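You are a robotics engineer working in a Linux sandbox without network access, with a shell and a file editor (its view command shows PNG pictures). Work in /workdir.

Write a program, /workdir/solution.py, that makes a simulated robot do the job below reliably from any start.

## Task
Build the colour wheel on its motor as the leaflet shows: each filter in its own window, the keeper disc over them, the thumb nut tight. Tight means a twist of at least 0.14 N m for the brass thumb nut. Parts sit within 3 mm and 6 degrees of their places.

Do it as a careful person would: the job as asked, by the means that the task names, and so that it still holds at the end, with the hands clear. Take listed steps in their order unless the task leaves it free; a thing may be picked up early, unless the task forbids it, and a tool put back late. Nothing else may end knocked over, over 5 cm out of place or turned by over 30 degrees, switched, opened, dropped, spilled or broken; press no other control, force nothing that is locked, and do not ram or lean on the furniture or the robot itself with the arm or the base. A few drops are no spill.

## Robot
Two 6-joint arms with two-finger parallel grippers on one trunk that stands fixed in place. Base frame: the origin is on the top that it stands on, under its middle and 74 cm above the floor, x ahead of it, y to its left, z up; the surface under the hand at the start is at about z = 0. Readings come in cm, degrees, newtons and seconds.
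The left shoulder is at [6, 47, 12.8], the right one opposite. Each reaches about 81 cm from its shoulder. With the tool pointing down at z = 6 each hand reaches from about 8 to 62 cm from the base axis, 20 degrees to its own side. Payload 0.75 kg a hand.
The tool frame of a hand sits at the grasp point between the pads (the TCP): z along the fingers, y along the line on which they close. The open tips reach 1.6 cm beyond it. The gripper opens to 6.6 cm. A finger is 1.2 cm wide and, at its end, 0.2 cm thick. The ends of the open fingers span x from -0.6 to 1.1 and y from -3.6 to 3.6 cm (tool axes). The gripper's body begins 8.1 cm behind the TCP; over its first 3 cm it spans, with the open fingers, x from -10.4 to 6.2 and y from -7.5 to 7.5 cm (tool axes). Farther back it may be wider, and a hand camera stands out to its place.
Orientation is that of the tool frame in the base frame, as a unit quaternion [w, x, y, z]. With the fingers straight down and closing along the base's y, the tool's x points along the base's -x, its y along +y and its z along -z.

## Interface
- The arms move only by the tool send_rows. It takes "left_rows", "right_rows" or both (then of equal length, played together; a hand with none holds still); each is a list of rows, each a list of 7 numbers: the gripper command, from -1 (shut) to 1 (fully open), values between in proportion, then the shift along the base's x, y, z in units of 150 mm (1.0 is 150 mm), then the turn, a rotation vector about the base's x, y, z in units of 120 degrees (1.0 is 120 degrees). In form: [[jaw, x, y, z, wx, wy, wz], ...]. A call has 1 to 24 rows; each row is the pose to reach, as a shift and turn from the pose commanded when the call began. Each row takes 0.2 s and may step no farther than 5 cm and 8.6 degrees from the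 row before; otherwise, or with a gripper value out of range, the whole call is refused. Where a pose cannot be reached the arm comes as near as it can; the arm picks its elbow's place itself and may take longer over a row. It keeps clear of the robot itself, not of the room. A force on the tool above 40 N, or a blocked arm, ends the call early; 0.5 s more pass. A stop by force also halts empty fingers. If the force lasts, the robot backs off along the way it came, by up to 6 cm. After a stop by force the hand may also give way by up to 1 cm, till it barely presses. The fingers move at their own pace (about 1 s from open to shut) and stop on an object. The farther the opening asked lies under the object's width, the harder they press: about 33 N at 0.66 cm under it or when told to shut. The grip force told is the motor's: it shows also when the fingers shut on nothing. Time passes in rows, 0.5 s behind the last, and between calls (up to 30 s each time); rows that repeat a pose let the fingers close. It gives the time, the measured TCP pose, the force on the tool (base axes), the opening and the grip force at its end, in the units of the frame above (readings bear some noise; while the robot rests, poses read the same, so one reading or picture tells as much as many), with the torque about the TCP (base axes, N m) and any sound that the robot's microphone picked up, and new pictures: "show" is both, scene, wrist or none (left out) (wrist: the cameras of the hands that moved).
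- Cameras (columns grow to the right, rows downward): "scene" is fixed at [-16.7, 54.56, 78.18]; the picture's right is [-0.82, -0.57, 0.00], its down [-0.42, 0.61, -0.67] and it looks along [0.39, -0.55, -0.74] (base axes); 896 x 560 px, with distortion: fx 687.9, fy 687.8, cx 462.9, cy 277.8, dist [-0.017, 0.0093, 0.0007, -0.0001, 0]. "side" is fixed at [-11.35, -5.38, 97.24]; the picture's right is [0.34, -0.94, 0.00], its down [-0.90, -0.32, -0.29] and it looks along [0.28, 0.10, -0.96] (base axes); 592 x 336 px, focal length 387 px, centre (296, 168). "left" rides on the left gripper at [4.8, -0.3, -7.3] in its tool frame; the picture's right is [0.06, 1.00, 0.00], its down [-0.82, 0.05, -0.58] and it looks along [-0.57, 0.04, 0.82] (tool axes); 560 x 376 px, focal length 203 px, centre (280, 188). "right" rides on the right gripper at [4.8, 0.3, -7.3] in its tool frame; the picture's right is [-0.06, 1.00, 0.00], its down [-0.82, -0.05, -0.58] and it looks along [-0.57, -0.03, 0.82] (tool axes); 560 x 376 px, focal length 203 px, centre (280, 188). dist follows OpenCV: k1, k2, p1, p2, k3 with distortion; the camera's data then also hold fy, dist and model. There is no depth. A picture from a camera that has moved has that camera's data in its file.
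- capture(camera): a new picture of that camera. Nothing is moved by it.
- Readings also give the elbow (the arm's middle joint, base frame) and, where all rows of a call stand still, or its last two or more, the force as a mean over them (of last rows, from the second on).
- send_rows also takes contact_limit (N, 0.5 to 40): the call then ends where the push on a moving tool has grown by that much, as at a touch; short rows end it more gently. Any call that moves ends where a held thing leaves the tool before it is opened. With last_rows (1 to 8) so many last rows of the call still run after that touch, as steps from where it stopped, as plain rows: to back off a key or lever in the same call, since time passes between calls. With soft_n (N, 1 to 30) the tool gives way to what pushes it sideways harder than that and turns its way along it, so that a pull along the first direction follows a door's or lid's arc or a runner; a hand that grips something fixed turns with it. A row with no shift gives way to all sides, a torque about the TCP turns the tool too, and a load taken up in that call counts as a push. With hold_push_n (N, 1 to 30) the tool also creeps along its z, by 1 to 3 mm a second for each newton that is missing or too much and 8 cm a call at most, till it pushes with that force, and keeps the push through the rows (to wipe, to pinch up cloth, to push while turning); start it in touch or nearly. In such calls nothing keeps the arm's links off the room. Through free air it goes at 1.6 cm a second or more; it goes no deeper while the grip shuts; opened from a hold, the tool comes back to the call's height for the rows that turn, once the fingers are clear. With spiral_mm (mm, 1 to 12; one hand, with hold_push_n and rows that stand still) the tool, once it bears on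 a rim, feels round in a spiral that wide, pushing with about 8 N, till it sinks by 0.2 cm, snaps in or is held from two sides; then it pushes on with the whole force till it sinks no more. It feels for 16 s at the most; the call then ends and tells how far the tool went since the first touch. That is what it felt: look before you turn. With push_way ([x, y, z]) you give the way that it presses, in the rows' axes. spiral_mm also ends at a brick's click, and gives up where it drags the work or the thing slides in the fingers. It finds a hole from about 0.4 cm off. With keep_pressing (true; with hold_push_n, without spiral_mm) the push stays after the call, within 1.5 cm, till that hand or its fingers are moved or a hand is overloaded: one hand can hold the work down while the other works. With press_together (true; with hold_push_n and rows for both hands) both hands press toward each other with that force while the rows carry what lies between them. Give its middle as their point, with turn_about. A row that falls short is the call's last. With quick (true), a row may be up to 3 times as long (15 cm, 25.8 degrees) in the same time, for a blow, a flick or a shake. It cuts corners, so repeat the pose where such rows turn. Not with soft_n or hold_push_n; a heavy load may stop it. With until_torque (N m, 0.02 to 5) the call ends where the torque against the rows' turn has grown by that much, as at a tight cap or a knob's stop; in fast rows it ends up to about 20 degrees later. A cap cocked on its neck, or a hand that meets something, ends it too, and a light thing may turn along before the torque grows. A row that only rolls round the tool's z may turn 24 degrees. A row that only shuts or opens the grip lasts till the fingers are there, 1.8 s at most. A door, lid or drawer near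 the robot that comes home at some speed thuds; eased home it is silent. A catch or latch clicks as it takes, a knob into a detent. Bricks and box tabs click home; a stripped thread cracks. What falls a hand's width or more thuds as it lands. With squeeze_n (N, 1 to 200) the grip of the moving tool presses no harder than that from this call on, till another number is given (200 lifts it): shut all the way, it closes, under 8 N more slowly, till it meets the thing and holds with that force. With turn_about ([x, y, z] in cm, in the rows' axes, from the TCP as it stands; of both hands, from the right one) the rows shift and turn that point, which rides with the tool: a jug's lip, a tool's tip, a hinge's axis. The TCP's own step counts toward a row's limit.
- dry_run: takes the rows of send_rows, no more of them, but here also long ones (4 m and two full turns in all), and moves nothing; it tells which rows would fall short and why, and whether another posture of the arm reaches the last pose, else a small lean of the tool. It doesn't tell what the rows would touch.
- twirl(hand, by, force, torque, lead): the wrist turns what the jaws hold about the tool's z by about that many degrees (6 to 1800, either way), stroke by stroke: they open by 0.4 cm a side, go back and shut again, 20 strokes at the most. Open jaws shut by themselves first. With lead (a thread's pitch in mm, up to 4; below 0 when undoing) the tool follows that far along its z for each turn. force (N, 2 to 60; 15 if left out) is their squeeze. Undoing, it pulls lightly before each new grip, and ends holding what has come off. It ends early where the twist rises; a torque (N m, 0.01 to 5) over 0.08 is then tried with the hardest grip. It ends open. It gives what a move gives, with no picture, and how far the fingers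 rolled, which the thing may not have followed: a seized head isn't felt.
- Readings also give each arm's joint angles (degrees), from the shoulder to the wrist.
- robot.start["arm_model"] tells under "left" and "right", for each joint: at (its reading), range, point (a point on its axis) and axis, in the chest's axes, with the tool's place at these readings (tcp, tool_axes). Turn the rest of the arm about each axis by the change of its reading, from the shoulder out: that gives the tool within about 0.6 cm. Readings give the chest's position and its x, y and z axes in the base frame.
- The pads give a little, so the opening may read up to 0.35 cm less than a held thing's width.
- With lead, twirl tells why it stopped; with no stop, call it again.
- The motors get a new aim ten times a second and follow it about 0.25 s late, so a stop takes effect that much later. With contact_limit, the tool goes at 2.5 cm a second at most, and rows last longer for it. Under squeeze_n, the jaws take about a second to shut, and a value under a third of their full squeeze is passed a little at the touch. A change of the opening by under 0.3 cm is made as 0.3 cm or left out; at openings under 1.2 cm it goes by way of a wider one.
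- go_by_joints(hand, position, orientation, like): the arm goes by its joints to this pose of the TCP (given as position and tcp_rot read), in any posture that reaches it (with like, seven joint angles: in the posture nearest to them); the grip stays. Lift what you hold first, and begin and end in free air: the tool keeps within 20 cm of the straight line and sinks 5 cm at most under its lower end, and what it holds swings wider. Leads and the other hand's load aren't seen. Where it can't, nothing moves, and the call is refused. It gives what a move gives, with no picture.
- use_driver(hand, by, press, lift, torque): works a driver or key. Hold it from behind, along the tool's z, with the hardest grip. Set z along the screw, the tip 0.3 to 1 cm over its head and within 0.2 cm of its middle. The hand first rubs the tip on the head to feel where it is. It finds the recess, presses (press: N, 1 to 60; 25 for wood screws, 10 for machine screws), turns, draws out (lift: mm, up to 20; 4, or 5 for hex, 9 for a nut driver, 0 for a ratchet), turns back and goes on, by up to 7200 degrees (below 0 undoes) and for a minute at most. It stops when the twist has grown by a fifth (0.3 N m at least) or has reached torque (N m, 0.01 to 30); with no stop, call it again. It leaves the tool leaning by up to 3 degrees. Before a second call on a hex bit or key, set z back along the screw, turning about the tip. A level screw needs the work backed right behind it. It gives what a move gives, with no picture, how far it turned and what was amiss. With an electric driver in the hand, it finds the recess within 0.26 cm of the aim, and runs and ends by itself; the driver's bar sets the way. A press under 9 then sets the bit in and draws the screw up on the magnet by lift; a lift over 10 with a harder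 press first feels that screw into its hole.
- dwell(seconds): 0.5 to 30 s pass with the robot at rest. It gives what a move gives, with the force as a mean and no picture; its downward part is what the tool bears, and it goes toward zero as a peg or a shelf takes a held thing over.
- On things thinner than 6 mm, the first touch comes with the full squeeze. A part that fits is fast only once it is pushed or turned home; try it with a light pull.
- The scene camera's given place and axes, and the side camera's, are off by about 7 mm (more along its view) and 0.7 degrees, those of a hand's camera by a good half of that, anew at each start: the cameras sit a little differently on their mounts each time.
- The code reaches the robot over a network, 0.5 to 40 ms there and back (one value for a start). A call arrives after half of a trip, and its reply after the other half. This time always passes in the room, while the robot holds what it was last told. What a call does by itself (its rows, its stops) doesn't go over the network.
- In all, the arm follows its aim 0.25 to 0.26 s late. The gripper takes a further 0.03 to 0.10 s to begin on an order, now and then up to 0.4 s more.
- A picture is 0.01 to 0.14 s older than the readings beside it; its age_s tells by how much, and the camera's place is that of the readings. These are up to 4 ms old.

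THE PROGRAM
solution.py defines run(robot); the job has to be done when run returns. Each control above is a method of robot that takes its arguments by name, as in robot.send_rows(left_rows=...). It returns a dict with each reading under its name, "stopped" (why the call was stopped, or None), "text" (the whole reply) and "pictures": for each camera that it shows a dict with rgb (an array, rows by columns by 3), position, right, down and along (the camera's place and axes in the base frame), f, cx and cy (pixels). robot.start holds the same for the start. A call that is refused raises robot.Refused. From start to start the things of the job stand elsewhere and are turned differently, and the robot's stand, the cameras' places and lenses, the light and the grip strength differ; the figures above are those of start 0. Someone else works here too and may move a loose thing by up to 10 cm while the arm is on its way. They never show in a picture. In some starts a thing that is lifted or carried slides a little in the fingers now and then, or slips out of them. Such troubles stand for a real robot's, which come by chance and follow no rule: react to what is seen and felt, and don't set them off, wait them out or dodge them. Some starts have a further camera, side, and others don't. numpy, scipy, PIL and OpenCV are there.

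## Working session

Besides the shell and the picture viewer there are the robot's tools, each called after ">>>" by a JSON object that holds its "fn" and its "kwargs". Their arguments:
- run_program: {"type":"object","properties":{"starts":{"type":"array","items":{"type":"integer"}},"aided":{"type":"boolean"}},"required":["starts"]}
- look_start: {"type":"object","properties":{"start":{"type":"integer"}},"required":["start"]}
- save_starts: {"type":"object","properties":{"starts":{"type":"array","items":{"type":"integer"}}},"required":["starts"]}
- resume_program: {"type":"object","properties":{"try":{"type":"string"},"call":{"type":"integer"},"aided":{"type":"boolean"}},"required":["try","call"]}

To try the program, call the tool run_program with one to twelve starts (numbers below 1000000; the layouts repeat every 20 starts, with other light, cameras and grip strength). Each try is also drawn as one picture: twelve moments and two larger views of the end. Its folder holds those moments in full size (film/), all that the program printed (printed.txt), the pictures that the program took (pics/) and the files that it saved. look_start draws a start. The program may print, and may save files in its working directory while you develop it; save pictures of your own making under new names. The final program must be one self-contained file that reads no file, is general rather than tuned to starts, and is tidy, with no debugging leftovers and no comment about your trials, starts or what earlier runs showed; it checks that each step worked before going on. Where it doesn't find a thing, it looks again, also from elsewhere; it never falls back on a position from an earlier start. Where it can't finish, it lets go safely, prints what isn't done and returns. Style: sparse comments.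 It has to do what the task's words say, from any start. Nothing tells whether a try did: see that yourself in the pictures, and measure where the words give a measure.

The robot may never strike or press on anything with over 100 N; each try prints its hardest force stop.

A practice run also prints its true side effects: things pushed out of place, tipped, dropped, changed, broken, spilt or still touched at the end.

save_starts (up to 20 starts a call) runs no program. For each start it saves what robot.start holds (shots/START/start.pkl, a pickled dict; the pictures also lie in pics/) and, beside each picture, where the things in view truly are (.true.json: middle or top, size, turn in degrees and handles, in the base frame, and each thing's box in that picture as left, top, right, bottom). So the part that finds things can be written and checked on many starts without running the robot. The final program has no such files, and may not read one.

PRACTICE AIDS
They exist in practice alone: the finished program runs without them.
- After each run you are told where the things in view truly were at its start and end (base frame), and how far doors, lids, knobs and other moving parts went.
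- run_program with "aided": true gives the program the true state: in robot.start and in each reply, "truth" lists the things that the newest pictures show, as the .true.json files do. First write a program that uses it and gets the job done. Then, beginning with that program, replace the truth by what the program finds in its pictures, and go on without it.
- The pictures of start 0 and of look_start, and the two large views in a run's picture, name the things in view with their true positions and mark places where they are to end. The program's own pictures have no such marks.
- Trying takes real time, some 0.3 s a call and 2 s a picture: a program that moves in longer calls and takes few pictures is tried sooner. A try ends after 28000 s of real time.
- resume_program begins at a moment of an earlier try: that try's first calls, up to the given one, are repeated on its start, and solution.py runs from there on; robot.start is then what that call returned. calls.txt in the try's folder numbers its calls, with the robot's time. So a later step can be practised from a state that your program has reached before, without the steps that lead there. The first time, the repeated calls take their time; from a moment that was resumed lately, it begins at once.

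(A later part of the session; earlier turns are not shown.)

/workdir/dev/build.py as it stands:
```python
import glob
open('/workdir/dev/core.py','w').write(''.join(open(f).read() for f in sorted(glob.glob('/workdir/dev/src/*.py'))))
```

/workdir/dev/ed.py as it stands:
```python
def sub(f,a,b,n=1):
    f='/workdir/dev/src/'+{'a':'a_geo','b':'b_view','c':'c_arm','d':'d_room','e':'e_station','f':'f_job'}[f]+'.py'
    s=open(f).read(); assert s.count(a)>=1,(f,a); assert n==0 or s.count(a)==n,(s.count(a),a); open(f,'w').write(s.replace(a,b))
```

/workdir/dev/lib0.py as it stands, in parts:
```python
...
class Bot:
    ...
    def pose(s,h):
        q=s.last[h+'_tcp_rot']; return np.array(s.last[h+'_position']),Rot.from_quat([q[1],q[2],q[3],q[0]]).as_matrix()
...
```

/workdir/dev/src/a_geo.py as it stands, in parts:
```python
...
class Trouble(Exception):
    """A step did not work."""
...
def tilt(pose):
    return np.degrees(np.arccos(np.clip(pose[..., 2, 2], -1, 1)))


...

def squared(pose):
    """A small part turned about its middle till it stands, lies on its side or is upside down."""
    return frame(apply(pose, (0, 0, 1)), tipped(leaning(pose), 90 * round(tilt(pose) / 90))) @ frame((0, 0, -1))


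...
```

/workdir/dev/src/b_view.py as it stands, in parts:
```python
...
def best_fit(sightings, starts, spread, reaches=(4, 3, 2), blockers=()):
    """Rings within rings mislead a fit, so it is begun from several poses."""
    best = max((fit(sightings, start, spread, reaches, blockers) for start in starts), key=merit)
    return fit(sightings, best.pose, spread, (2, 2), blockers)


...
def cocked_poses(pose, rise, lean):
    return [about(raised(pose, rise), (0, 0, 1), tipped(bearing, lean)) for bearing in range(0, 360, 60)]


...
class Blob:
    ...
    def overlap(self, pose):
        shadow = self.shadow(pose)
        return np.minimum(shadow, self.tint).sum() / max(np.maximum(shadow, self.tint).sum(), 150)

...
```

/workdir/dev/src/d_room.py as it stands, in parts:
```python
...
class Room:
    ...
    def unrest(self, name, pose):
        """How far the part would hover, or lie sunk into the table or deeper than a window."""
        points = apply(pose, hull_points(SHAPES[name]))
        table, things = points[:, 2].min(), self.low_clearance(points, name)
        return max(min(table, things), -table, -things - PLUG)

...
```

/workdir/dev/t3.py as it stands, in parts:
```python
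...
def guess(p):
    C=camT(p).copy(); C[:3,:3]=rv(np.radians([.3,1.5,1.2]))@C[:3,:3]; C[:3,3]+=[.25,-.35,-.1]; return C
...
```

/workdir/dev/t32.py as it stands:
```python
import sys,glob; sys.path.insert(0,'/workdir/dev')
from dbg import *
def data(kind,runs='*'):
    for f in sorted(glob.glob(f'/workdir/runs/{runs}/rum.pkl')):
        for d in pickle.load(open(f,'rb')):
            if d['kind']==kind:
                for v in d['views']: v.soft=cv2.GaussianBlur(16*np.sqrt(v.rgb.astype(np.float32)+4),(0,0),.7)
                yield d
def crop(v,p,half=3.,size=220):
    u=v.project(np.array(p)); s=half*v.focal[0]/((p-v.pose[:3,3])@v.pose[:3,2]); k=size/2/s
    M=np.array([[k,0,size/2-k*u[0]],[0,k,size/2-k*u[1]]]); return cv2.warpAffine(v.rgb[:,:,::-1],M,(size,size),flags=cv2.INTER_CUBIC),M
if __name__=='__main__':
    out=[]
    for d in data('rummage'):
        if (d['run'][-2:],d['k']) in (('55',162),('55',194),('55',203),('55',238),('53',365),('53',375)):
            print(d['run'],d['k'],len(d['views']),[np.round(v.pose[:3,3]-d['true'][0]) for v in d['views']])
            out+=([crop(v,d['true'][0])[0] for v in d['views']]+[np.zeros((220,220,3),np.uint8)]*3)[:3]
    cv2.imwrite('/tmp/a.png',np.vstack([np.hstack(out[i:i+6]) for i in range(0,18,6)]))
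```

```bash
cd /workdir; cat dev/src/e_station.py
```

```text
# ---------------------------------------------------------------- looking around

OPEN = 6.6
TABLE = (28, 0), (38, 52)


def leanings(limit, step):
    """Rotations that spread the z axis evenly, up to that far from upright."""
    return [tipped(bearing, lean) for lean in np.arange(0, limit + 1, step) for bearing in
            np.linspace(0, 360, int(360 * np.sin(np.radians(lean)) / step) + 1, endpoint=False)]


class Station:
    """The two arms, and what their cameras make out."""

    def __init__(self, robot):
        self.room, self.views = Room(), []
        self.arms = [Arm(robot, 'left'), Arm(robot, 'right')]

    def travel(self, arm, goal, load=(), skip=None):
        for other in self.arms:
            if other is not arm and norm(other.pose[:2, 3] - other.shoulder[:2]) > 24:
                self.park(other)
        arm.follow(self.room.route(arm, goal, np.vstack([hand_points(arm.width), *load]), skip))

    def park(self, arm):
        side = np.sign(arm.shoulder[1])
        goal = frame((*arm.shoulder[:2] + (19, -6 * side), 20), tool_axes(-15 * side, 0))
        arm.follow(self.room.route(arm, goal, hand_points(arm.width)))

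    def gaze(self, arm, target, distance, twists=(0, 45, -45, 90, -90), leans=(0, 12, 24)):
        """Views of a point: one, at the first twist and lean if that will do, or none."""
        target = np.array([*target, 0.][:3])
        outward = np.degrees(np.arctan2(*(target - arm.shoulder)[1::-1]))
        options = np.array([(twist, lean, back) for twist in twists for lean in leans for back in range(0, 13, 2)])
        poses = np.array([viewpoint(target - back * yawed(outward)[:, 0], distance, outward + twist, lean)
                          for twist, lean, back in options])
        cost = self.room.strain(arm, poses, OPEN) + np.abs(options - options[0]) @ (.003, .04, .3)
        if not np.isfinite(cost.min()):
            return []
        self.travel(arm, poses[cost.argmin()])
        return [arm.look()]

    def circle(self, target, distance):
        """Views of a point from three sides."""
        arm = min(self.arms, key=lambda a: norm(target - a.shoulder) + .2 * norm(target - a.pose[:3, 3]))
        if arm.width < OPEN - .3:
            arm.grip(OPEN)
        return [view for twist in (-105, 0, 105) for view in
                self.gaze(arm, target, distance, twist + np.array([0, 20, -20, 45, -45]), (10, 0, 20, -10))]

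    def sweep(self, arm, spots):
        """Views of the table at (radius, bearing toward the other arm) around an arm."""
        return [view for radius, bearing in spots for view in
                self.gaze(arm, (arm.shoulder + yawed(-np.sign(arm.shoulder[1]) * bearing) @ (radius, 0, 0))[:2], 32)]

    @staticmethod
    def calibrate_fingers(arm):
        sightings = []
        for width in (3., OPEN):
            arm.grip(width)
            view = arm.look(cover=False)
            view.pose = frame(rotation=arm.seen_from[:3, :3])
            sightings.append((view, Shape(finger_edges(arm.width) - (*arm.seen_from[:3, 3], 0, 0, 0), [], None)))
        found = fit(sightings, np.eye(4), (.4, .4, .4, .4, .4, .4), (22, 16, 12, 8, 5, 3, 2, 2))
        note('fingers', sightings=sightings, found=found)
        if found.share > .6:
            arm.mount = inv(view.pose) @ inv(found.pose) @ view.pose

    def sight_plate(self, arm, view):
        plate, doubt = self.room.plate, 4 if arm.sightings else 9
        chart, yaws = Chart([view], plate[:2, 3], doubt, .3), heading(plate) + np.arange(-doubt, doubt + 1) * 2
        for _, guess in chart.peaks(chart.match(PLATE, yaws, blur=1.5), yaws, 3):
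            found = fit_plate(view, guess)
            note('plate', sightings=[(view, PLATE)], found=found)
            if found.share > .65 and found.count > 60:
                view.pose = plate @ inv(found.pose) @ view.pose
                view.jaws = None
                arm.learn(view.pose)
                self.views.append(view)
                return

    def find_plate(self, arm):
        yaws = np.arange(0, 180, 3)
        for spot in ((24, 0), (24, -14), (24, 14), (38, 0), (38, -20), (14, -20)):
            for view in self.gaze(arm, spot, 32, leans=(10, 20)):
                chart = Chart([view], spot, 20, .4)
                guesses = chart.peaks(chart.match(PLATE, yaws, blur=1.2), yaws, 3)
                found = max((fit_plate(view, guess @ flat(0, 0, yaw)) for _, guess in guesses for yaw in (0, 90)),
                            key=merit)
                note('find plate', sightings=[(view, PLATE)], found=found)
                if found.share > .8 and found.count > 90:
                    self.room.plate = upright(found.pose)
                    return self.sight_plate(arm, view)
        raise Trouble('the motor plate is not to be seen')

    def orient_plate(self, views):
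        """The plate looks alike from both ends but for the red mark on its index post."""
        def redness(plate):
            return Chart(views, apply(plate, POST_MARK), .3, .1).colour('red', POST_MARK[2], 0).mean()

        note('marks', a=redness(self.room.plate), b=redness(self.room.plate @ flat(0, 0, 180)))
        self.room.plate = max((self.room.plate @ flat(0, 0, yaw) for yaw in (0, 180)), key=redness)

    def calibrate(self, arm):
        for distance, twist, lean in ((30, 0, 20), (26, -75, 0), (22, -140, -10), (24, -40, 20), (24, 0, 0),
                                      (26, 75, 0), (22, 140, -10), (24, 40, 20), (21, 0, 8)):
            for view in self.gaze(arm, self.room.plate[:2, 3], distance, [twist], [lean]):
                self.sight_plate(arm, view)
        if len(arm.sightings) < 3:
            raise Trouble(f'the {arm.name} camera cannot make out the motor plate')

    def find_leaflet(self):
        chart, yaws = Chart(self.views, (40, 0), (36, 45), .5), np.arange(-90, 91, 2.5)
        score, guess = chart.peaks(chart.spots(LEAFLET_SPOTS, yaws), yaws)[0]
        if score > .35:
            found = fit([(view, LEAFLET) for view in self.views], guess, (1, 1, .1, .3, .3, 3), (6, 4, 3, 2, 2))
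            self.room.leaflet = upright(found.pose)
        note('leaflet', score=score, at=guess[:2, 3])

    def traces(self, views, name):
        """(score, pose) of the likeliest places of a part that stands on the table, the best first."""
        shape, chart, found = SHAPES[name], Chart(views, *TABLE, .3), []
        yaws = np.arange(0, 40, 8) if name == 'wheel' else (0,)
        free = self.room.vacant(chart.places(1), name) & (self.room.low_clearance(chart.places(0)[..., None, :]) > -.1)
        coarse = chart.stain(name) if name in HUES else chart.match(shape, yaws)
        for _, guess in chart.peaks(coarse * free, yaws, 3):
            fine = Chart(views, guess[:2, 3], 1, .1)
            turns = heading(guess) + np.add.outer(np.arange(0, 360, 40), np.arange(-6, 7, 2)).ravel()
            turns = turns if name == 'wheel' else yaws
            score = fine.match(shape, turns)
            found += fine.peaks((score + fine.stain(name)) / 2 - .12 if name in HUES else score, turns)
        found.sort(key=lambda trace: -trace[0])
        note('seek ' + name, scores=[f[0] for f in found], at=found[0][1][:2, 3], yaw=heading(found[0][1]))
        return found

    def survey(self):
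        for arm in self.arms:
            self.park(arm)
            self.calibrate_fingers(arm)
        self.find_plate(self.arms[1])
        for arm in self.arms[::-1]:
            self.calibrate(arm)
            self.find_leaflet()
            self.views += self.sweep(arm, ((46, 40), (42, 15), (26, 35), (28, 90)))
        self.orient_plate(self.views)
        self.room.anchor(*(arm.shoulder for arm in self.arms))
        for name in ('wheel', *FILTER_STEPS, 'keeper', 'nut'):
            score, pose = self.traces(self.views, name)[0]
            if score > .36:
                self.room.parts[name] = pose

    def sight_wheel(self, views, blockers=()):
        """Measures the mounted wheel, which has play on the shaft and rocks on its collar."""
        room, filters = self.room, self.room.mounted & set(WINDOWS)
        sightings = [(view, loaded_wheel(filters)) for view in views]
        level, blockers = room.axle(COLLAR_TOP), room.blockers('wheel', *filters) + list(blockers)
        found = best_fit(sightings, [level @ flat(0, 0, yaw) for yaw in (0, -3, 3, -6, 6)],
                         (.15, .15, .04, .3, .3, 2), (7, 5, 3, 2), blockers)
        if found.share < .8:
            rocked = best_fit(sightings, cocked_poses(level, .15, 5), (.15, .15, .08, 3, 3, 3), (9, 6, 4, 3, 2), blockers)
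            found = rocked if merit(rocked) > 1.2 * merit(found) else found
        note('sight wheel', sightings=sightings, found=found, blockers=blockers)
        if found.share > .42 and found.count > 15:
            room.parts['wheel'] = found.pose
            room.parts.update({name: room.seat(name) for name in filters})

    def seated(self, views, name):
        """Whether the views show the part in its seat."""
        sightings, blockers = [(view, SHAPES[name]) for view in views], self.room.blockers(name)
        seat = self.room.seat(name)
        found = best_fit(sightings, around(seat, .15), (.2, .2, .1, 2, 2, 3), blockers=blockers)
        if name in WINDOWS:
            cocked = best_fit(sightings, cocked_poses(seat, .3, 13), (.2, .2, .15, 4, 4, 3), blockers=blockers)
            note('cocked', ratio=merit(cocked) / merit(found), tilt=tilt(cocked.pose))
            found = cocked if merit(cocked) > 1.15 * merit(found) else found
        note('check ' + name, sightings=sightings, found=found, blockers=blockers, off=(inv(seat) @ found.pose)[:3, 3])
        return found.share > (.65 if name in WINDOWS else .5) and found.count > 20 and self.room.sits(name, found.pose)

    def rummage_small(self, views, name, centre):
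        """Whether a coloured part shows around that place, lying any way and at any height, and its best fit."""
        room, chart = self.room, Chart(views, centre, 15, .3)
        stains = [chart.peaks(chart.stain(name, z) * room.vacant(chart.places(z + 1), name), z=z + 1)[0]
                  for z in np.arange(0, 10, .8)]
        middle = max(stains, key=lambda stain: stain[0])[1]
        sightings, blockers = [(view, SHAPES[name]) for view in views], room.blockers(name)
        blob = Blob(views, name, middle[:3, 3], blockers)
        guesses = [middle @ frame(rotation=rotation) @ frame((0, 0, -1)) for rotation in leanings(180, 20)]
        guesses = guesses[:1] + sorted(guesses, key=blob.overlap)[-4:]
        guesses = [blob.fit(about(guess, (0, 0, 1.1), flip)) for guess in guesses for flip in (np.eye(3), DOWN)]
        guesses += [squared(guess) for guess in guesses]
        fits = [fit(sightings, guess, (.15, .15, .15, 2, 2, 2), (3, 2, 2), blockers) for guess in guesses]
        found = max(fits, key=lambda f: blob.overlap(f.pose) + .6 * f.share - .3 * room.unrest(name, f.pose))
        note('rummage ' + name, sightings=sightings, found=found, blockers=blockers, all=True, overlap=blob.overlap(found.pose), unrest=room.unrest(name, found.pose))
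        return blob.overlap(found.pose) > .6 and found.share > .45 and found.count > 60, found

    def rummage_disc(self, views, name, centre):
        """The same for the wheel or the keeper, which may lean on something."""
        shape, blockers = BLANK_WHEEL if name == 'wheel' else KEEPER, self.room.blockers(name)
        places = np.reshape([Chart([], centre, 12, .5).places(z) for z in np.arange(.8, 11)], (-1, 3))
        guesses = scan(views, shape, places, [frame(rotation=r) @ frame((0, 0, -.8)) for r in leanings(36, 12)], .5)
        starts = [pose for _, pose in sorted(guesses, key=lambda guess: -guess[0])[:12]]
        found = best_fit([(view, shape) for view in views], starts, (.6, .6, .6, 12, 12, 5), (6, 4, 3, 2, 2), blockers)
        if name == 'wheel':
            starts = [found.pose @ flat(0, 0, yaw) for yaw in range(0, 360, 8)]
            found = best_fit([(view, WHEEL) for view in views], starts, (.3, .3, .3, 3, 3, 5), (5, 3, 2), blockers)
        note('rummage ' + name, sightings=[(view, SHAPES[name]) for view in views], found=found, blockers=blockers, all=True)
        return found.share > .55 and found.count > 70, found

    def leads(self, name, last):
        """Places at which to look for a part."""
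        if last is not None:
            yield np.array([*last[:2, 3], 1])
            yield apply(self.room.plate, (0, 0, 5))
        views = []
        for arm in self.arms[::-1]:
            views += self.sweep(arm, ((50, 70), (46, 40), (42, 15), (26, 35), (28, 90), (44, 90)))
            yield from (apply(pose, (0, 0, 1)) for score, pose in self.traces(views, name) if score > .2)

    def search(self, name):
        for centre in self.leads(name, self.room.parts.pop(name, None)):
            for distance in (28, 21):
                views = self.circle(centre, distance)
                if not views:
                    break
                if 'wheel' in self.room.mounted and norm(centre[:2] - self.room.plate[:2, 3]) < 16:
                    self.sight_wheel(views)
                sure, found = (self.rummage_small if name in HUES else self.rummage_disc)(views, name, centre)
                if sure:
                    self.room.parts[name] = found.pose
                    return
                if found.share < .3:
                    break
                centre = apply(found.pose, (0, 0, .8))
        raise Trouble(f'the {name} is not to be seen')
```

```bash
cd /workdir; cat dev/src/f_job.py
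```

```text
# ---------------------------------------------------------------- the steps

TORQUE = .14
Plan = namedtuple('Plan', 'cost yaw lean arm')


class Step:
    """Brings one part to its seat on the shaft."""

    leans = (0, 6, -6, 12, -12, 18, -18, 24, -24)
    yaws = np.arange(0, 360, 5)
    depth = .65

    def __init__(self, station, name):
        self.station, self.room, self.name, self.shape = station, station.room, name, SHAPES[name]
        self.jaws = 2 * self.shape.grip[0] + 1.3
        self.arm, self.held = None, None

    @property
    def seat(self):
        return self.room.seat(self.name)

    @property
    def mouth(self):
        """How high over its seat the part has to be led in."""
        return SHAFT_TOP - self.seat[2, 3]

    @property
    def carried(self):
        return self.arm.pose @ self.held

    def begun(self):
        """Whether the part is on the shaft already."""
        miss = inv(self.seat) @ self.room.parts[self.name]
        return norm(apply(miss, (0, 0, .7))[:2]) < .4 and miss[2, 3] < self.mouth - .3 and tilt(miss) < 20

    def rate(self, arm, place, yaws, lean, width, rise):
        poses = np.array([grasp_pose(self.shape, place, yaw, lean) for yaw in yaws])
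        return self.room.strain(arm, poses, width, self.name, rise)

    def plan(self, source, target=None, leans=None):
        """The best grasp with which an arm can take the part, and put it at the target."""
        yaws, best = np.arange(0, 360, 7.5), Plan(np.inf, 0, 0, None)
        for lean in leans or self.leans:
            for arm in self.station.arms if best.cost > abs(lean) / 9 else ():
                cost = self.rate(arm, source, yaws, lean, self.jaws, 2) + abs(lean) / 9
                if target is not None and np.isfinite(cost.min()):
                    put = self.rate(arm, target, yaws + heading(target) - heading(source), lean,
                                    self.jaws - .6, self.mouth + 1.4)
                    cost += put if self.name == 'wheel' else put.min()
                if cost.min() < best.cost:
                    best = Plan(cost.min(), yaws[cost.argmin()], lean, arm)
        return best

    def free_spots(self):
        return self.room.free_spots(self.name, [arm.shoulder for arm in self.station.arms])

    def next_move(self):
        """A grasp, and the spots on the table for the part if that grasp cannot bring it to its seat."""
        source = self.room.parts[self.name]
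        best, spots = self.plan(source, self.seat), []
        cost = best.cost - 3.5
        for spot in self.free_spots()[:24:2] if cost > 2.5 and not self.begun() else ():
            first = self.plan(source, spot, Step.leans)
            total = first.cost + self.plan(spot, self.seat).cost
            if total < cost:
                cost, best, spots = total, first, [spot]
        if not np.isfinite(cost):
            widest = 150 if self.name in HUES else 36
            best = self.plan(source, leans=sorted(range(-widest, widest + 1, 6), key=abs))
            spots = self.free_spots()[:60:4]
        if best.arm is None:
            raise Trouble(f'the {self.name} is out of reach')
        note('plan ' + self.name, cost=best.cost, yaw=best.yaw, lean=best.lean, arm=best.arm.name, spots=len(spots))
        return best, spots

    def locate(self, radius):
        """Measures the part from close by."""
        view, guess = self.arm.look(), self.room.parts[self.name]
        starts, spread, blockers = around(guess, .35), (.3, .3, .3, 3, 3, 3), self.room.blockers(self.name)
        if tilt(guess) < 6 and guess[2, 3] < .4:
            chart = Chart([view], guess[:2, 3], radius, .1)
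            yaws = heading(guess) + np.arange(-6, 7, 2) if self.name == 'wheel' else (0,)
            score = chart.stain(self.name) if self.name in HUES else chart.match(self.shape, yaws)
            starts = around(chart.peaks(score, yaws)[0][1], .35) + around(upright(guess), .35)
            spread = .3, .3, .1, .4, .4, 3
        found = best_fit([(view, self.shape)], starts, spread, blockers=blockers)
        note('locate ' + self.name, sightings=[(view, self.shape)], found=found, blockers=blockers)
        if found.share < .5 or found.count < 20:
            raise Trouble(f'the {self.name} is not where it was')
        self.room.parts[self.name] = found.pose

    def grasp(self, plan):
        def goal(height):
            return backed(grasp_pose(self.shape, self.room.parts[self.name], plan.yaw, plan.lean), height)

        arm = self.arm = plan.arm
        if arm.width < OPEN - .3:
            arm.grip(OPEN)
        self.station.travel(arm, goal(4.5))
        self.locate(2)
        arm.jaw = self.jaws / 3.3 - 1
        arm.straight(goal(1.5), 1.)
        self.locate(1)
        arm.settle(goal(1.3), .25, .3)
        arm.straight(goal(.1), .4)
        arm.settle(goal(0), .15)
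        note('grasp', miss=gap(arm.pose, goal(0)) * np.repeat([1, 57.3], 3))
        self.close()
        self.held[1, 3] = 0

    def close(self):
        self.arm.grip(0)
        if abs(self.arm.width - 2 * self.shape.grip[0] + .15) > .4:
            raise Trouble(f'the grasp of the {self.name} missed')
        self.held = inv(self.arm.pose) @ self.room.parts[self.name]

    def check_hold(self):
        """Measures the part in the hand, where it may have slid; returns the view."""
        arm, view = self.arm, self.arm.look()
        sightings = [(view, self.shape)]
        found = best_fit(sightings, around(self.carried, .2), (.3, .3, .15, 1.2, 1.2, 3))
        if found.share < .72:
            starts = [arm.pose @ about(frame((x, 0, z)), (.3, 0, 1.15), turn((0, swing, 0))) @ self.held
                      for x in (-.3, 0, .3) for z in (0, .35, .7) for swing in (-.2, 0, .2)]
            slid = best_fit(sightings, starts, (.3, .3, .3, 5, 5, 4), (7, 5, 3, 2))
            found = slid if merit(slid) > 1.25 * merit(found) else found
        note('held ' + self.name, sightings=sightings, found=found, change=gap(inv(arm.pose) @ found.pose, self.held) * np.repeat([1, 57.3], 3), width=arm.width)
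        if found.share < .45 or arm.width < 2:
            raise Trouble(f'the {self.name} is not in the hand as expected')
        self.held = inv(arm.pose) @ found.pose
        return view

    def sight_seat(self, views, blockers=()):
        self.station.sight_wheel(views, blockers)

    def refresh(self):
        view = self.check_hold()
        self.sight_seat([view], solids_of(self.shape, self.carried, .15))

    def bring(self, goal):
        self.station.travel(self.arm, goal, apply(self.held, hull_points(self.shape)), self.name)

    def bring_over_seat(self):
        poses = np.array([self.seat @ flat(0, 0, yaw) @ inv(self.held) for yaw in self.yaws])
        cost = self.room.strain(self.arm, raised(poses, .3), self.jaws - .6, self.name, self.mouth + 1.1)
        if not np.isfinite(cost.min()):
            raise Trouble(f'the {self.arm.name} arm cannot put the {self.name} in its place')
        self.bring(raised(poses[cost.argmin()], self.mouth + 1.4))

    def resting(self, spot):
        """Cost and tool pose with the held part on that spot, as nearly upright as the hand can turn it."""
        poses = np.array([frame(rotation=tool_axes(yaw, lean))
                          for yaw in range(0, 360, 10) for lean in range(-54, 55, 6)])
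        hull = carry(poses @ self.held, hull_points(self.shape))
        poses[:, :3, 3] = spot[:3, 3] - np.c_[hull[..., :2].mean(1), hull[..., 2].min(1)]
        cost = self.room.strain(self.arm, poses, self.jaws, self.name, 2.5) + tilt(poses @ self.held) / 5
        return cost.min() + .03 * norm(spot[:2, 3] - self.arm.pose[:2, 3]), poses[cost.argmin()]

    def set_down(self, spots):
        cost, goal = min((self.resting(spot) for spot in spots), key=lambda option: option[0])
        note('set down ' + self.name, cost=cost, at=goal[:3, 3], lean=180 - tilt(goal), tilt=tilt(goal @ self.held))
        if not np.isfinite(cost):
            raise Trouble(f'there is no room to put the {self.name} down')
        self.bring(raised(goal, 2.5))
        self.arm.straight(raised(goal, .8), .6)
        self.arm.straight(raised(goal, -.2), .3, free=False)
        place = self.carried
        self.release(upright(place))
        if tilt(place) > 20:
            self.station.search(self.name)

    def aligned(self, target):
        """Tool pose that has the held part at the target, turned about its axis as it is now."""
        return target @ flat(0, 0, heading(inv(target) @ self.carried)) @ inv(self.held)

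    def entered(self, mouth):
        return (inv(self.seat) @ self.carried)[2, 3] < mouth - self.depth / 2

    def enter(self, mouth, shift=0.):
        """Leads the held part into a mouth that lies that high over its seat."""
        arm = self.arm
        for attempt in range(9):
            self.refresh()
            offset = yawed(137 * attempt) @ (.04 * (attempt > 1) * attempt ** .7, 0, 0)
            target = self.seat @ frame(offset + (shift, 0, mouth))
            above, point = raised(self.aligned(target), .4), self.held[:3, 3]
            arm.straight(above, .6)
            arm.settle(above, .2, .2, 3)
            arm.aim(point, target[:3, 3])
            note('above', miss=apply(arm.pose, point) - target[:3, 3], turn=np.degrees(gap(arm.pose, above)[3:]))
            arm.sink(point, target[:3, 3] - (0, 0, self.depth))
            note('below', miss=apply(arm.pose, point) - target[:3, 3])
            if self.entered(mouth):
                return
            arm.straight(raised(above, .3), .4)
        raise Trouble(f'the {self.name} does not go in')

    def insert(self):
        self.enter(self.mouth)

    def finish(self):
        goal = self.aligned(frame((*self.carried[:2, 3], self.seat[2, 3]), self.seat[:3, :3]))
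        self.arm.straight(raised(goal, -.25), .3, free=False)
        note('pressed', miss=self.carried[:3, 3] - self.seat[:3, 3])

    def release(self, place):
        self.room.parts[self.name], self.held = place, None
        self.arm.relax()
        self.arm.grip(self.jaws - .6)
        self.arm.straight(backed(self.arm.pose, 3), .8)

    def done(self):
        return self.room.sits(self.name, self.room.parts[self.name])

    def advance(self):
        """Brings the part to its seat, or to a place from which that can be reached."""
        plan, spots = self.next_move()
        self.grasp(plan)
        if not self.begun():
            self.arm.straight(backed(self.arm.pose, 2.5), .8)
            self.check_hold()
            if spots:
                return self.set_down(spots)
            self.bring_over_seat()
            self.insert()
        self.finish()
        self.release(self.seat)
        views = [self.arm.look()]
        self.sight_seat(views, solids_of(self.shape, self.seat, .15))
        if not self.station.seated(views, self.name):
            raise Trouble(f'the {self.name} does not sit in its place')
        self.room.parts[self.name] = self.seat

    def let_go(self):
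        """Frees the hand; a part that is still in it is put on the table."""
        arm = self.arm
        if self.held is not None:
            self.room.parts[self.name] = self.carried
            if arm.width > 2 and not self.begun():
                arm.straight(raised(arm.pose, 2), .6)
                return self.set_down(self.free_spots()[:60:4])
        self.held = None
        if 2 < arm.width < self.jaws - .8:
            arm.relax()
            arm.grip(self.jaws - .6)
        if arm.pose[2, 3] < 14:
            arm.straight(backed(arm.pose, 3), .8)

    def perform(self, lost=False):
        for _ in range(12):
            try:
                if lost and self.arm:
                    self.let_go()
                if lost or self.name not in self.room.parts:
                    self.station.search(self.name)
                lost = False
                if not self.done():
                    self.advance()
                if self.done():
                    return self.room.mounted.add(self.name)
            except Trouble as trouble:
                print(f'{self.name}: {trouble}')
                note('trouble ' + self.name, step=self)
                lost = True
        raise Trouble(f'the {self.name} could not be mounted')


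class WheelStep(Step):
    yaws = (0,)

    def sight_seat(self, views, blockers=()):
        """The wheel in the hand hides the plate, whose place is known from the survey."""

    def aligned(self, target):
        return target @ inv(self.held)

    def insert(self):
        """The round shaft is aimed at the middle of the D-shaped bore."""
        self.enter(self.mouth, -.11)

    def finish(self):
        self.enter(FLAT_TOP - COLLAR_TOP)
        super().finish()


class FilterStep(Step):
    mouth, depth = PLUG, .5

    def begun(self):
        return False

    def entered(self, mouth):
        """The wheel gives way to a filter that meets the rim, so the depth is judged by eye."""
        self.refresh()
        note('depth', at=(inv(self.seat) @ self.carried)[:3, 3])
        return super().entered(mouth)

    def finish(self):
        """Turns the wheel back to the middle of its play; the filter drops home by itself."""
        off = heading(inv(self.room.parts['wheel']) @ self.room.plate)
        if 2.5 < abs(off) < 12:
            turned = self.room.parts['wheel'] @ flat(0, 0, off + np.sign(off)) @ inv(self.room.parts['wheel'])
            self.arm.aim(self.held[:3, 3], (turned @ self.carried)[:3, 3], .08)


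class NutStep(Step):
    leans = (0,)
    tight = False

    def done(self):
        return self.tight and super().done()

    def sight_seat(self, views, blockers=()):
        sightings, blockers = [(view, KEEPER) for view in views], self.room.blockers('keeper') + list(blockers)
        found = fit(sightings, self.room.parts['keeper'], (.15, .15, .04, .3, .3, 2), (7, 5, 3, 2, 2), blockers)
        note('sight keeper', sightings=sightings, found=found, blockers=blockers)
        if found.share > .5:
            self.room.parts['keeper'] = upright(found.pose, SEAT_HEIGHTS['keeper'])

    def stroke(self):
        """Twists of the hand at the two ends of its free roll over the nut."""
        arm, twists = self.arm, np.arange(145, -136, -5)
        poses = np.array([grasp_pose(NUT, self.seat, yaw, 0) for yaw in twists + arm.bearing(arm.pose)])
        free = self.room.tall_clearance(carry(poses, hand_points(self.jaws))) > 1
        now = np.abs(twists - arm.twist(arm.pose)).argmin()
        runs = label(free | (np.arange(len(free)) == now))[0]
        return twists[runs == runs[now]][[0, -1]]

    def whereabouts(self):
        """The fingers may have crept down the nut, which itself sinks by less than a pitch in a stroke."""
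        x, y, z = self.carried[:3, 3]
        return frame((x, y, max(z, self.room.parts['nut'][2, 3] - THREAD_LEAD)))

    def regrip(self, twist):
        """Lets the nut go, rolls back to that twist and takes it again."""
        arm, nut = self.arm, self.whereabouts()
        self.room.parts['nut'], self.held = nut, None
        arm.relax()
        arm.grip(self.jaws)
        arm.roll(arm.twist(arm.pose) - twist)
        view = arm.look()
        found = best_fit([(view, NUT)], around(nut, .3), (.3, .3, .1, .3, .3, 3))
        note('turned nut', sightings=[(view, NUT)], found=found, expected=nut[:3, 3])
        if found.share < .5 or norm(gap(found.pose, nut)[:3]) > .7:
            raise Trouble('the nut is not where it was left')
        self.room.parts['nut'] = frame(found.pose[:3, 3])
        goal = raised(grasp_pose(NUT, self.room.parts['nut'], heading(arm.pose), 0), .2)
        for _ in range(3):
            arm.settle(goal, .2, .15, 3)
            arm.aim((0, 0, 1), apply(goal, (0, 0, 1)), .06)
            if abs(gap(goal, arm.pose)[2]) < .2:
                break
        note('regrip', miss=gap(arm.pose, goal)[:3])
        self.close()
        arm.relax()

    def bear_down(self):
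        """A push on the nut keeps the loose plate from walking."""
        self.arm.sink(self.held[:3, 3], self.carried[:3, 3] - (0, 0, .5))

    def cinch(self, friction):
        """Turns on in small steps; returns the torque reached, less the wrist's friction."""
        torques = [0.]
        while len(torques) < 13 and np.mean(torques[-2:]) < 2 * TORQUE:
            self.arm.roll(2, THREAD_LEAD)
            torques.append(self.arm.torque - friction)
        note('cinch', torques=torques, friction=friction)
        return np.mean(torques[-2:])

    def finish(self):
        """Runs the nut down stroke by stroke, and tightens it."""
        arm, (first, last), frictions = self.arm, self.stroke(), []
        for _ in range(12 + 2400 // max(first - last, 60)):
            self.bear_down()
            stopped = arm.roll(arm.twist(arm.pose) - last, THREAD_LEAD, until_torque=.1)
            height = self.whereabouts()[2, 3] - self.seat[2, 3]
            tips = apply(arm.pose, (0, 0, 1.6))[2] - self.seat[2, 3]
            note('stroke', stopped=stopped, torque=arm.torque, height=height, tips=tips, crept=height - self.carried[2, 3] + self.seat[2, 3])
            if not stopped:
                frictions.append(arm.torque)
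            elif height < .3 < tips:
                self.bear_down()
                self.tight = self.cinch(np.clip(np.median(frictions or [.1]), .04, .15)) > TORQUE + .1
                if self.tight:
                    return
            self.regrip(first)
        raise Trouble('the nut does not get tight')


def steps(station):
    """The leaflet's steps; the filters are looked over once more before the keeper covers them."""
    yield WheelStep(station, 'wheel'), False
    for colour in FILTER_STEPS:
        yield FilterStep(station, colour), False
    views = station.circle(station.room.axle(6)[:3, 3], 22)
    station.sight_wheel(views)
    for colour in [colour for colour in FILTER_STEPS if not station.seated(views, colour)]:
        station.room.mounted.remove(colour)
        yield FilterStep(station, colour), True
    yield Step(station, 'keeper'), False
    yield NutStep(station, 'nut'), False


def run(robot):
    station, step = Station(robot), None
    try:
        station.survey()
        for step, lost in steps(station):
            step.perform(lost)
        print('The colour wheel is built and its nut is tight.')
    except (Trouble, robot.Refused) as trouble:
        missing = [name for name in SHAPES if name not in station.room.mounted]
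        print(f'Not finished: {trouble}. Not mounted: {", ".join(missing)}.')
        if step and step.arm:
            with suppress(Trouble, robot.Refused):
                step.let_go()
    for arm in station.arms:
        with suppress(Trouble, robot.Refused):
            station.park(arm)
```

```bash
cd /workdir; cat dev/wrap_full.py dev/dbg.py dev/final.py dev/ed.py
```

```text
import sys,traceback
sys.path.insert(0,'/workdir/dev')
from dbg import *
def run(robot):
    r=Rec(robot); watch(r,Station(r))
import sys,time,pickle,traceback,cv2,numpy as np
import core
from core import *
np.set_printoptions(precision=2,suppress=True,linewidth=170)
class Rec:
    def __init__(s,r): s._r=r; s.start=r.start; s.Refused=r.Refused; s.log=[('start',{},r.start)]; s.truth={t['name']:t for t in r.start.get('truth',[])}
    def __getattr__(s,n):
        f=getattr(s._r,n)
        def g(**k):
            o=f(**k); s.log.append((n,k,o))
            for t in o.get('truth',[]): s.truth[t['name']]=t
            if o.get('stopped'): print('   STOP',len(s.log)-1,n,o['stopped'])
            return o
        return g
    def save(s): pickle.dump(s.log,open('log.pkl','wb'))
NAMES={'wheel':'filter wheel','keeper':'keeper disc','nut':'brass thumb nut',**{c:c+' filter' for c in WINDOWS}}
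def tpose(t): return flat(t['centre'][0],t['centre'][1],t['yaw']+90,t['foot_top_z'][0])
def draw(view,shape,found,sc=2,blockers=()):
    im=view.rgb[:,:,::-1].astype(np.float32); im=255*(im/255)**.7
    im[view.free==0]=im[view.free==0]*.8+(50,0,0)
    im=cv2.resize(im.clip(0,255).astype(np.uint8),None,fx=sc,fy=sc,interpolation=cv2.INTER_CUBIC)
    P=apply(found.pose,shape.edges[:,:3]); ok=view.frames(P)&view.sees(P,solids_of(shape,found.pose)+list(blockers)); uv=view.project(P)
    for i,u in enumerate(uv):
        if ok[i]: cv2.circle(im,(int(round((u[0]+.5)*sc*16-8)),int(round((u[1]+.5)*sc*16-8))),14,(0,255,0) if i in found.hits else (0,0,255),-1,cv2.LINE_AA,4)
    return im
def tcentre(room,T,name):
    """true centre, tilt and yaw in the working frame"""
    B=room.plate@inv(tpose(T['motor plate'] if 'plate0' not in T else T['plate0'])); t=T[NAMES[name]]
    return apply(B,t['centre']),t.get('tilt'),wrap(t['yaw']+90+heading(B))
MID=dict(wheel=1.,keeper=.7,nut=.75)
class Noter:
    count=0
    def __init__(s,robot,station,pics=True): s.robot,s.station,s.pics=robot,station,pics; core.note=s; s.hook=None
    def __call__(s,what,sightings=None,found=None,blockers=(),all=False,step=None,**k):
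        n=len(s.robot.log)-1; nm=what.split()[-1]; T=s.robot.truth; room=s.station.room
        txt=' '.join(f'{a}={np.round(np.float64(b),2) if not isinstance(b,(str,type(None))) else b}' for a,b in k.items())
        if found is not None:
            txt=f'share {found.share:.2f} n {found.count} at {apply(found.pose,(0,0,MID.get(nm,.9) if nm in NAMES else 0))} yaw {heading(found.pose):.1f} tilt {tilt(found.pose):.1f} '+txt
            s.count+=1
            if s.pics:
                ims=[draw(v,sh,fit([(v,sh)],found.pose,[1e-4]*6,(2,),blockers) if len(sightings)>1 else found,blockers=blockers) for v,sh in (sightings if all else sightings[-1:])]
                for i,im in enumerate(ims): cv2.imwrite(f'f{n:03d}_{s.count}{"abcdef"[i] if all else ""}_{what.replace(" ","_")}.jpg',im,[1,88])
        if nm in NAMES and NAMES[nm] in T and 'motor plate' in T and room.plate is not None and not what.startswith('plan'):
            c,t,y=tcentre(room,T,nm); txt+=f' TRUE {c} yaw {y:.0f} tilt {t}'
        open('notes.txt','a').write(f'[{n}] {what}: {txt}\n')
        if s.hook: s.hook(what,step)
def load_views(run):
    fixed,V,T,err=pickle.load(open(run+'/views.pkl','rb'))
    for v in V: v.soft=cv2.GaussianBlur(16*np.sqrt(v.rgb.astype(np.float32)+4),(0,0),.7)
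    return [View(p,camera_pose(p)) for p in fixed],V,T
def leaf_truth(T): return tpose(T['colour wheel leaflet'])@frame((-9.65,0,0))
def dump(st,name='job.pkl'):
    pickle.dump(dict(room=st.room,arms=[{k:v for k,v in a.__dict__.items() if k!='robot'} for a in st.arms]),open(name,'wb'))
def restore(st,name,robot):
    d=pickle.load(open(name,'rb')); st.room=d['room']
    for k,v in (('base',np.eye(4)),('mounted',set())): st.room.__dict__.setdefault(k,v)
    for a,s in zip(st.arms,d['arms']): a.__dict__.update(s); a.read(robot.start)
def resumed(r,run,k,job):
    """Station for resume_program at call k of a run; r is a Rec."""
    log=pickle.load(open(f'/workdir/runs/{run}/log.pkl','rb')); r.start=log[0][2]; st=Station(r)
    r.start={a:b for e in log[:k+1] for a,b in e[2].items()}; restore(st,f'/workdir/runs/{run}/{job}',r)
    r.truth.update({t['name']:t for e in log[:k+1] for t in e[2].get('truth',[])})
    return st
def watch(r,st,pics=True,body=None):
    N=Noter(r,st,pics)
    def hook(what,step):
        k=len(r.log)-1
        if what.startswith('plan'): dump(st,f'job{k}.pkl')
        if what.startswith('trouble'):
            dump(st,f'job{k}.pkl'); r.capture(camera='scene'); nm=what.split()[-1]
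            if NAMES[nm] in r.truth and 'motor plate' in r.truth:
                c,t,y=tcentre(st.room,r.truth,nm); print('   at',k,'true',c,'tilt',t)
    N.hook=hook; keep=core.Station; core.Station=lambda robot:st
    try: (body or (lambda:core.run(r)))()
    except Trouble as e: print('TROUBLE',e)
    except Exception: print(traceback.format_exc()[-900:])
    finally: core.Station=keep; r.save(); dump(st); print('calls',len(r.log),'cpu',round(time.process_time()))
import re
s=open('/workdir/dev/core.py').read()
s=s.replace('def note(what, **things):\n    pass\n\n\n','')
s=''.join(l for l in s.splitlines(True) if not re.match(r'\s+note\(',l))
assert 'note(' not in s
compile(s,'solution.py','exec')
open('/workdir/solution.py','w').write(s)
for i,l in enumerate(s.splitlines(),1):
    if len(l)>120: print('long',i,len(l),l.strip()[:60])
print(len(s.splitlines()),'lines')
def sub(f,a,b,n=1):
    f='/workdir/dev/src/'+{'a':'a_geo','b':'b_view','c':'c_arm','d':'d_room','e':'e_station','f':'f_job'}[f]+'.py'
    s=open(f).read(); assert s.count(a)>=1,(f,a); assert n==0 or s.count(a)==n,(s.count(a),a); open(f,'w').write(s.replace(a,b))
```

```bash
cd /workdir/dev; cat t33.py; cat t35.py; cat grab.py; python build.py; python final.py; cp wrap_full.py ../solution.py
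```

```text
import sys; sys.path.insert(0,'/workdir/dev')
from t32 import *
class R: start=pickle.load(open('/workdir/shots/0/start.pkl','rb'))
st=Station(R()); last={}
def nt(what,found=None,**k): last.update(k,found=found)
core.note=nt; seen={}
for d in data('rummage',sys.argv[1] if len(sys.argv)>1 else '*'):
    name,st.room,views=d['name'],d['room'],d['views']
    key=d['run'],name,d['true'][1],norm(d['centre'][:2]-d['true'][0][:2])<12; seen[key]=seen.get(key,0)+1
    if seen[key]>12: continue
    t=time.process_time(); last.clear()
    sure,f=(st.rummage_small if name in HUES else st.rummage_disc)(views,name,d['centre'])
    print(d['run'],d['k'],name,len(views),'near' if key[3] else 'far ','SURE' if sure else 'no  ','iou %.2f unrest %.2f'%(last.get('overlap',0),last.get('unrest',0)),f'sh {f.share:.2f} n {f.count} tilt {tilt(f.pose):.0f}/{d["true"][1]} err',apply(f.pose,(0,0,MID.get(name,.9)))-d['true'][0],'%.1fs'%(time.process_time()-t))
import sys; sys.path.insert(0,'/workdir/dev')
from t32 import *
class R: start=pickle.load(open('/workdir/shots/0/start.pkl','rb'))
st=Station(R()); last={}
def nt(what,found=None,**k): last.update(k,found=found)
core.note=nt; E=[]
for d in data('locate',sys.argv[1] if len(sys.argv)>1 else '*'):
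    name,st.room=d['name'],d['room']; s=Step(st,name)
    class A: look=staticmethod(lambda:d['views'][0])
    s.arm=A; ok=True
    try: s.locate(d['radius'])
    except Trouble: ok=False
    f=last['found']; e=apply(f.pose,(0,0,MID.get(name,.9)))-d['true'][0]; E.append(f.share)
    if not ok or f.share<.6 or norm(e)>.45: print(d['run'],d['k'],name,d['radius'],ok,f'sh {f.share:.2f} n {f.count} tilt {tilt(f.pose):.0f}/{d["true"][1]}',e)
print(len(E),np.percentile(E,[5,50]))
"""python dev/grab.py run : saves the inputs of rummage and locate to runs/RUN/rum.pkl"""
import sys,copy; sys.path.insert(0,'/workdir/dev')
from rp import *
import rp
def slim(v):
    w=copy.copy(v); w.__dict__.pop('hsv',None); w.soft=None; return w
def grab(run,limit=40):
    D=[]; old=Station.rummage; oldl=Step.locate
    def rummage(s,views,name,centre):
        T=s.arms[0].robot.truth; k=len(s.arms[0].robot.log)-1
        D.append(dict(kind='rummage',run=run,k=k,views=[slim(v) for v in views],name=name,centre=centre,room=copy.deepcopy(s.room),true=tcentre(s.room,T,name)))
        if sum(d['kind']=='rummage' for d in D)>=limit: raise EOFError
        return old(s,views,name,centre)
    def locate(s,radius):
        look=s.arm.look; got=[]; room=copy.deepcopy(s.room)
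        s.arm.look=lambda:(got.append(look()),got[-1])[1]
        try: return oldl(s,radius)
        finally:
            del s.arm.look; r=s.arm.robot
            if got: D.append(dict(kind='locate',run=run,k=len(r.log)-1,views=[slim(got[0])],name=s.name,radius=radius,room=room,true=tcentre(s.room,r.truth,s.name)))
    Station.rummage,Step.locate=rummage,locate
    r=Replay('/workdir/runs/'+run); r.save=lambda:None; d=f'/tmp/rp_{run}'; shutil.rmtree(d,ignore_errors=True); os.makedirs(d); os.chdir(d)
    sys.stdout=open('out.txt','w'); watch(r,Station(r),False); sys.stdout=sys.__stdout__
    Station.rummage,Step.locate=old,oldl
    pickle.dump(D,open(f'/workdir/runs/{run}/rum.pkl','wb')); print(run,len(r.log),len(D),sum(d['kind']=='rummage' for d in D))
if __name__=='__main__':
    for run in sys.argv[1:]: grab(run)
long 1077 122 rocked = best_fit(sightings, cocked_poses(level, .15, 5), (.
1553 lines
```

```bash
cd /workdir/dev; python - <<'E'
from ed import sub
sub('a','''def squared(pose):''','''def stands(pose):
    """Whether a part stands upright on the table."""
    return tilt(pose) < 6 and pose[2, 3] < .4


def squared(pose):''')
sub('e','''        found = max(fits, key=lambda f: blob.overlap(f.pose) + .6 * f.share - .3 * room.unrest(name, f.pose))
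''','''        found = max(fits, key=lambda f: blob.overlap(f.pose) + .6 * f.share + .1 * stands(f.pose)
                    - .3 * room.unrest(name, f.pose))
''')
sub('f','''if tilt(guess) < 6 and guess[2, 3] < .4:''','''if stands(guess):''')
sub('e','''            rocked = best_fit(sightings, cocked_poses(level, .15, 5), (.15, .15, .08, 3, 3, 3), (9, 6, 4, 3, 2), blockers)
''','''            starts = cocked_poses(level, .15, 5)
            rocked = best_fit(sightings, starts, (.15, .15, .08, 3, 3, 3), (9, 6, 4, 3, 2), blockers)
''')
E
python build.py; timeout 550 python t33.py 2>&1 | grep -v ' far ' | cut -c1-150 | head -60
```

```text
023_start45 210 red 3 near SURE iou 0.86 unrest -0.16 sh 0.81 n 269 tilt 2/0 err [-0.05 -0.02  0.19] 2.6s
023_start46 286 orange 3 near SURE iou 0.90 unrest 0.04 sh 0.79 n 269 tilt 3/0 err [0.05 0.08 0.02] 2.8s
023_start49 85 wheel 3 near SURE iou 0.00 unrest 0.00 sh 0.65 n 589 tilt 0/0 err [-0.03  0.02 -0.05] 16.2s
025_start53 365 nut 3 near SURE iou 0.83 unrest 0.09 sh 0.62 n 157 tilt 3/0 err [-0.06  0.08  0.1 ] 2.4s
025_start53 375 nut 3 near SURE iou 0.84 unrest 0.08 sh 0.55 n 138 tilt 4/0 err [-0.09  0.13  0.09] 2.6s
025_start53 414 nut 3 near SURE iou 0.83 unrest 0.07 sh 0.60 n 152 tilt 3/0 err [-0.09  0.1   0.07] 2.6s
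025_start53 424 nut 3 near SURE iou 0.84 unrest 0.10 sh 0.55 n 139 tilt 4/0 err [-0.08  0.1   0.11] 2.5s
025_start53 461 nut 3 near SURE iou 0.83 unrest 0.07 sh 0.62 n 157 tilt 3/0 err [-0.06  0.1   0.06] 2.6s
025_start53 471 nut 3 near SURE iou 0.85 unrest 0.13 sh 0.57 n 144 tilt 3/0 err [-0.07  0.12  0.13] 2.8s
025_start53 493 nut 3 near SURE iou 0.83 unrest 0.10 sh 0.61 n 156 tilt 3/0 err [-0.06  0.06  0.1 ] 2.6s
025_start53 503 nut 3 near SURE iou 0.84 unrest 0.13 sh 0.56 n 142 tilt 3/0 err [-0.09  0.1   0.14] 2.8s
025_start53 516 nut 3 near SURE iou 0.84 unrest 0.05 sh 0.60 n 154 tilt 3/0 err [-0.08  0.13  0.05] 2.6s
025_start53 526 nut 3 near SURE iou 0.84 unrest 0.06 sh 0.56 n 142 tilt 4/0 err [-0.09  0.12  0.08] 2.8s
025_start53 564 nut 3 near SURE iou 0.84 unrest 0.10 sh 0.63 n 160 tilt 3/0 err [-0.09  0.07  0.1 ] 2.6s
025_start53 581 nut 3 near SURE iou 0.84 unrest 0.15 sh 0.61 n 155 tilt 3/0 err [-0.06  0.09  0.14] 2.7s
025_start54 287 pink 3 near SURE iou 0.87 unrest 0.01 sh 0.70 n 233 tilt 3/0 err [ 0.2  -0.06  0.07] 2.8s
025_start55 162 blue 3 near SURE iou 0.91 unrest 0.00 sh 0.81 n 261 tilt 2/0 err [-0.05  0.16  0.03] 2.7s
025_start55 194 blue 3 near SURE iou 0.91 unrest 0.17 sh 0.70 n 284 tilt 91/90 err [0.07 0.2  0.18] 2.8s
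025_start55 203 blue 3 near SURE iou 0.93 unrest 0.04 sh 0.76 n 286 tilt 90/90 err [0.03 0.16 0.04] 3.1s
025_start55 217 blue 3 near SURE iou 0.92 unrest 0.08 sh 0.73 n 276 tilt 90/90 err [0.05 0.16 0.08] 3.1s
025_start55 238 blue 3 near SURE iou 0.92 unrest 0.19 sh 0.70 n 282 tilt 91/90 err [0.05 0.21 0.2 ] 3.0s
025_start55 247 blue 3 near SURE iou 0.93 unrest 0.01 sh 0.74 n 276 tilt 90/90 err [0.01 0.17 0.01] 3.0s
025_start55 256 blue 3 near SURE iou 0.92 unrest 0.02 sh 0.70 n 263 tilt 90/90 err [0.05 0.15 0.02] 3.2s
025_start55 265 blue 3 near SURE iou 0.93 unrest 0.02 sh 0.74 n 275 tilt 90/90 err [0.03 0.16 0.02] 3.0s
025_start55 275 blue 3 near SURE iou 0.91 unrest 0.04 sh 0.75 n 282 tilt 90/90 err [0.05 0.16 0.04] 2.9s
025_start55 284 blue 3 near SURE iou 0.94 unrest 0.07 sh 0.69 n 257 tilt 90/90 err [0.04 0.19 0.07] 3.1s
025_start55 303 blue 3 near SURE iou 0.90 unrest 0.01 sh 0.73 n 273 tilt 90/90 err [ 0.03  0.14 -0.02] 2.8s
025_start55 312 blue 3 near SURE iou 0.94 unrest 0.09 sh 0.73 n 274 tilt 90/90 err [0.05 0.18 0.08] 3.1s
025_start55 322 blue 3 near SURE iou 0.91 unrest 0.06 sh 0.76 n 284 tilt 90/90 err [0.03 0.15 0.06] 3.1s
```

```bash
cd /workdir/dev; python - <<'E'
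from ed import sub
sub('a','''def note(what''','''class Missing(Trouble):
    """A search of the whole table did not find the part."""


def note(what''')
sub('e','''raise Trouble(f'the {name} is not to be seen')''','''raise Missing(f'the {name} is not to be seen')''')
sub('f','''        for _ in range(12):
            try:
                if lost''','''        patience = 12
        while patience > 0:
            patience -= 1
            try:
                if lost''')
sub('f','''                lost = True
''','''                lost, patience = True, patience - 4 * isinstance(trouble, Missing)
''')
E
python build.py; cp wrap_full.py ../solution.py
```

```text
(no output)
```

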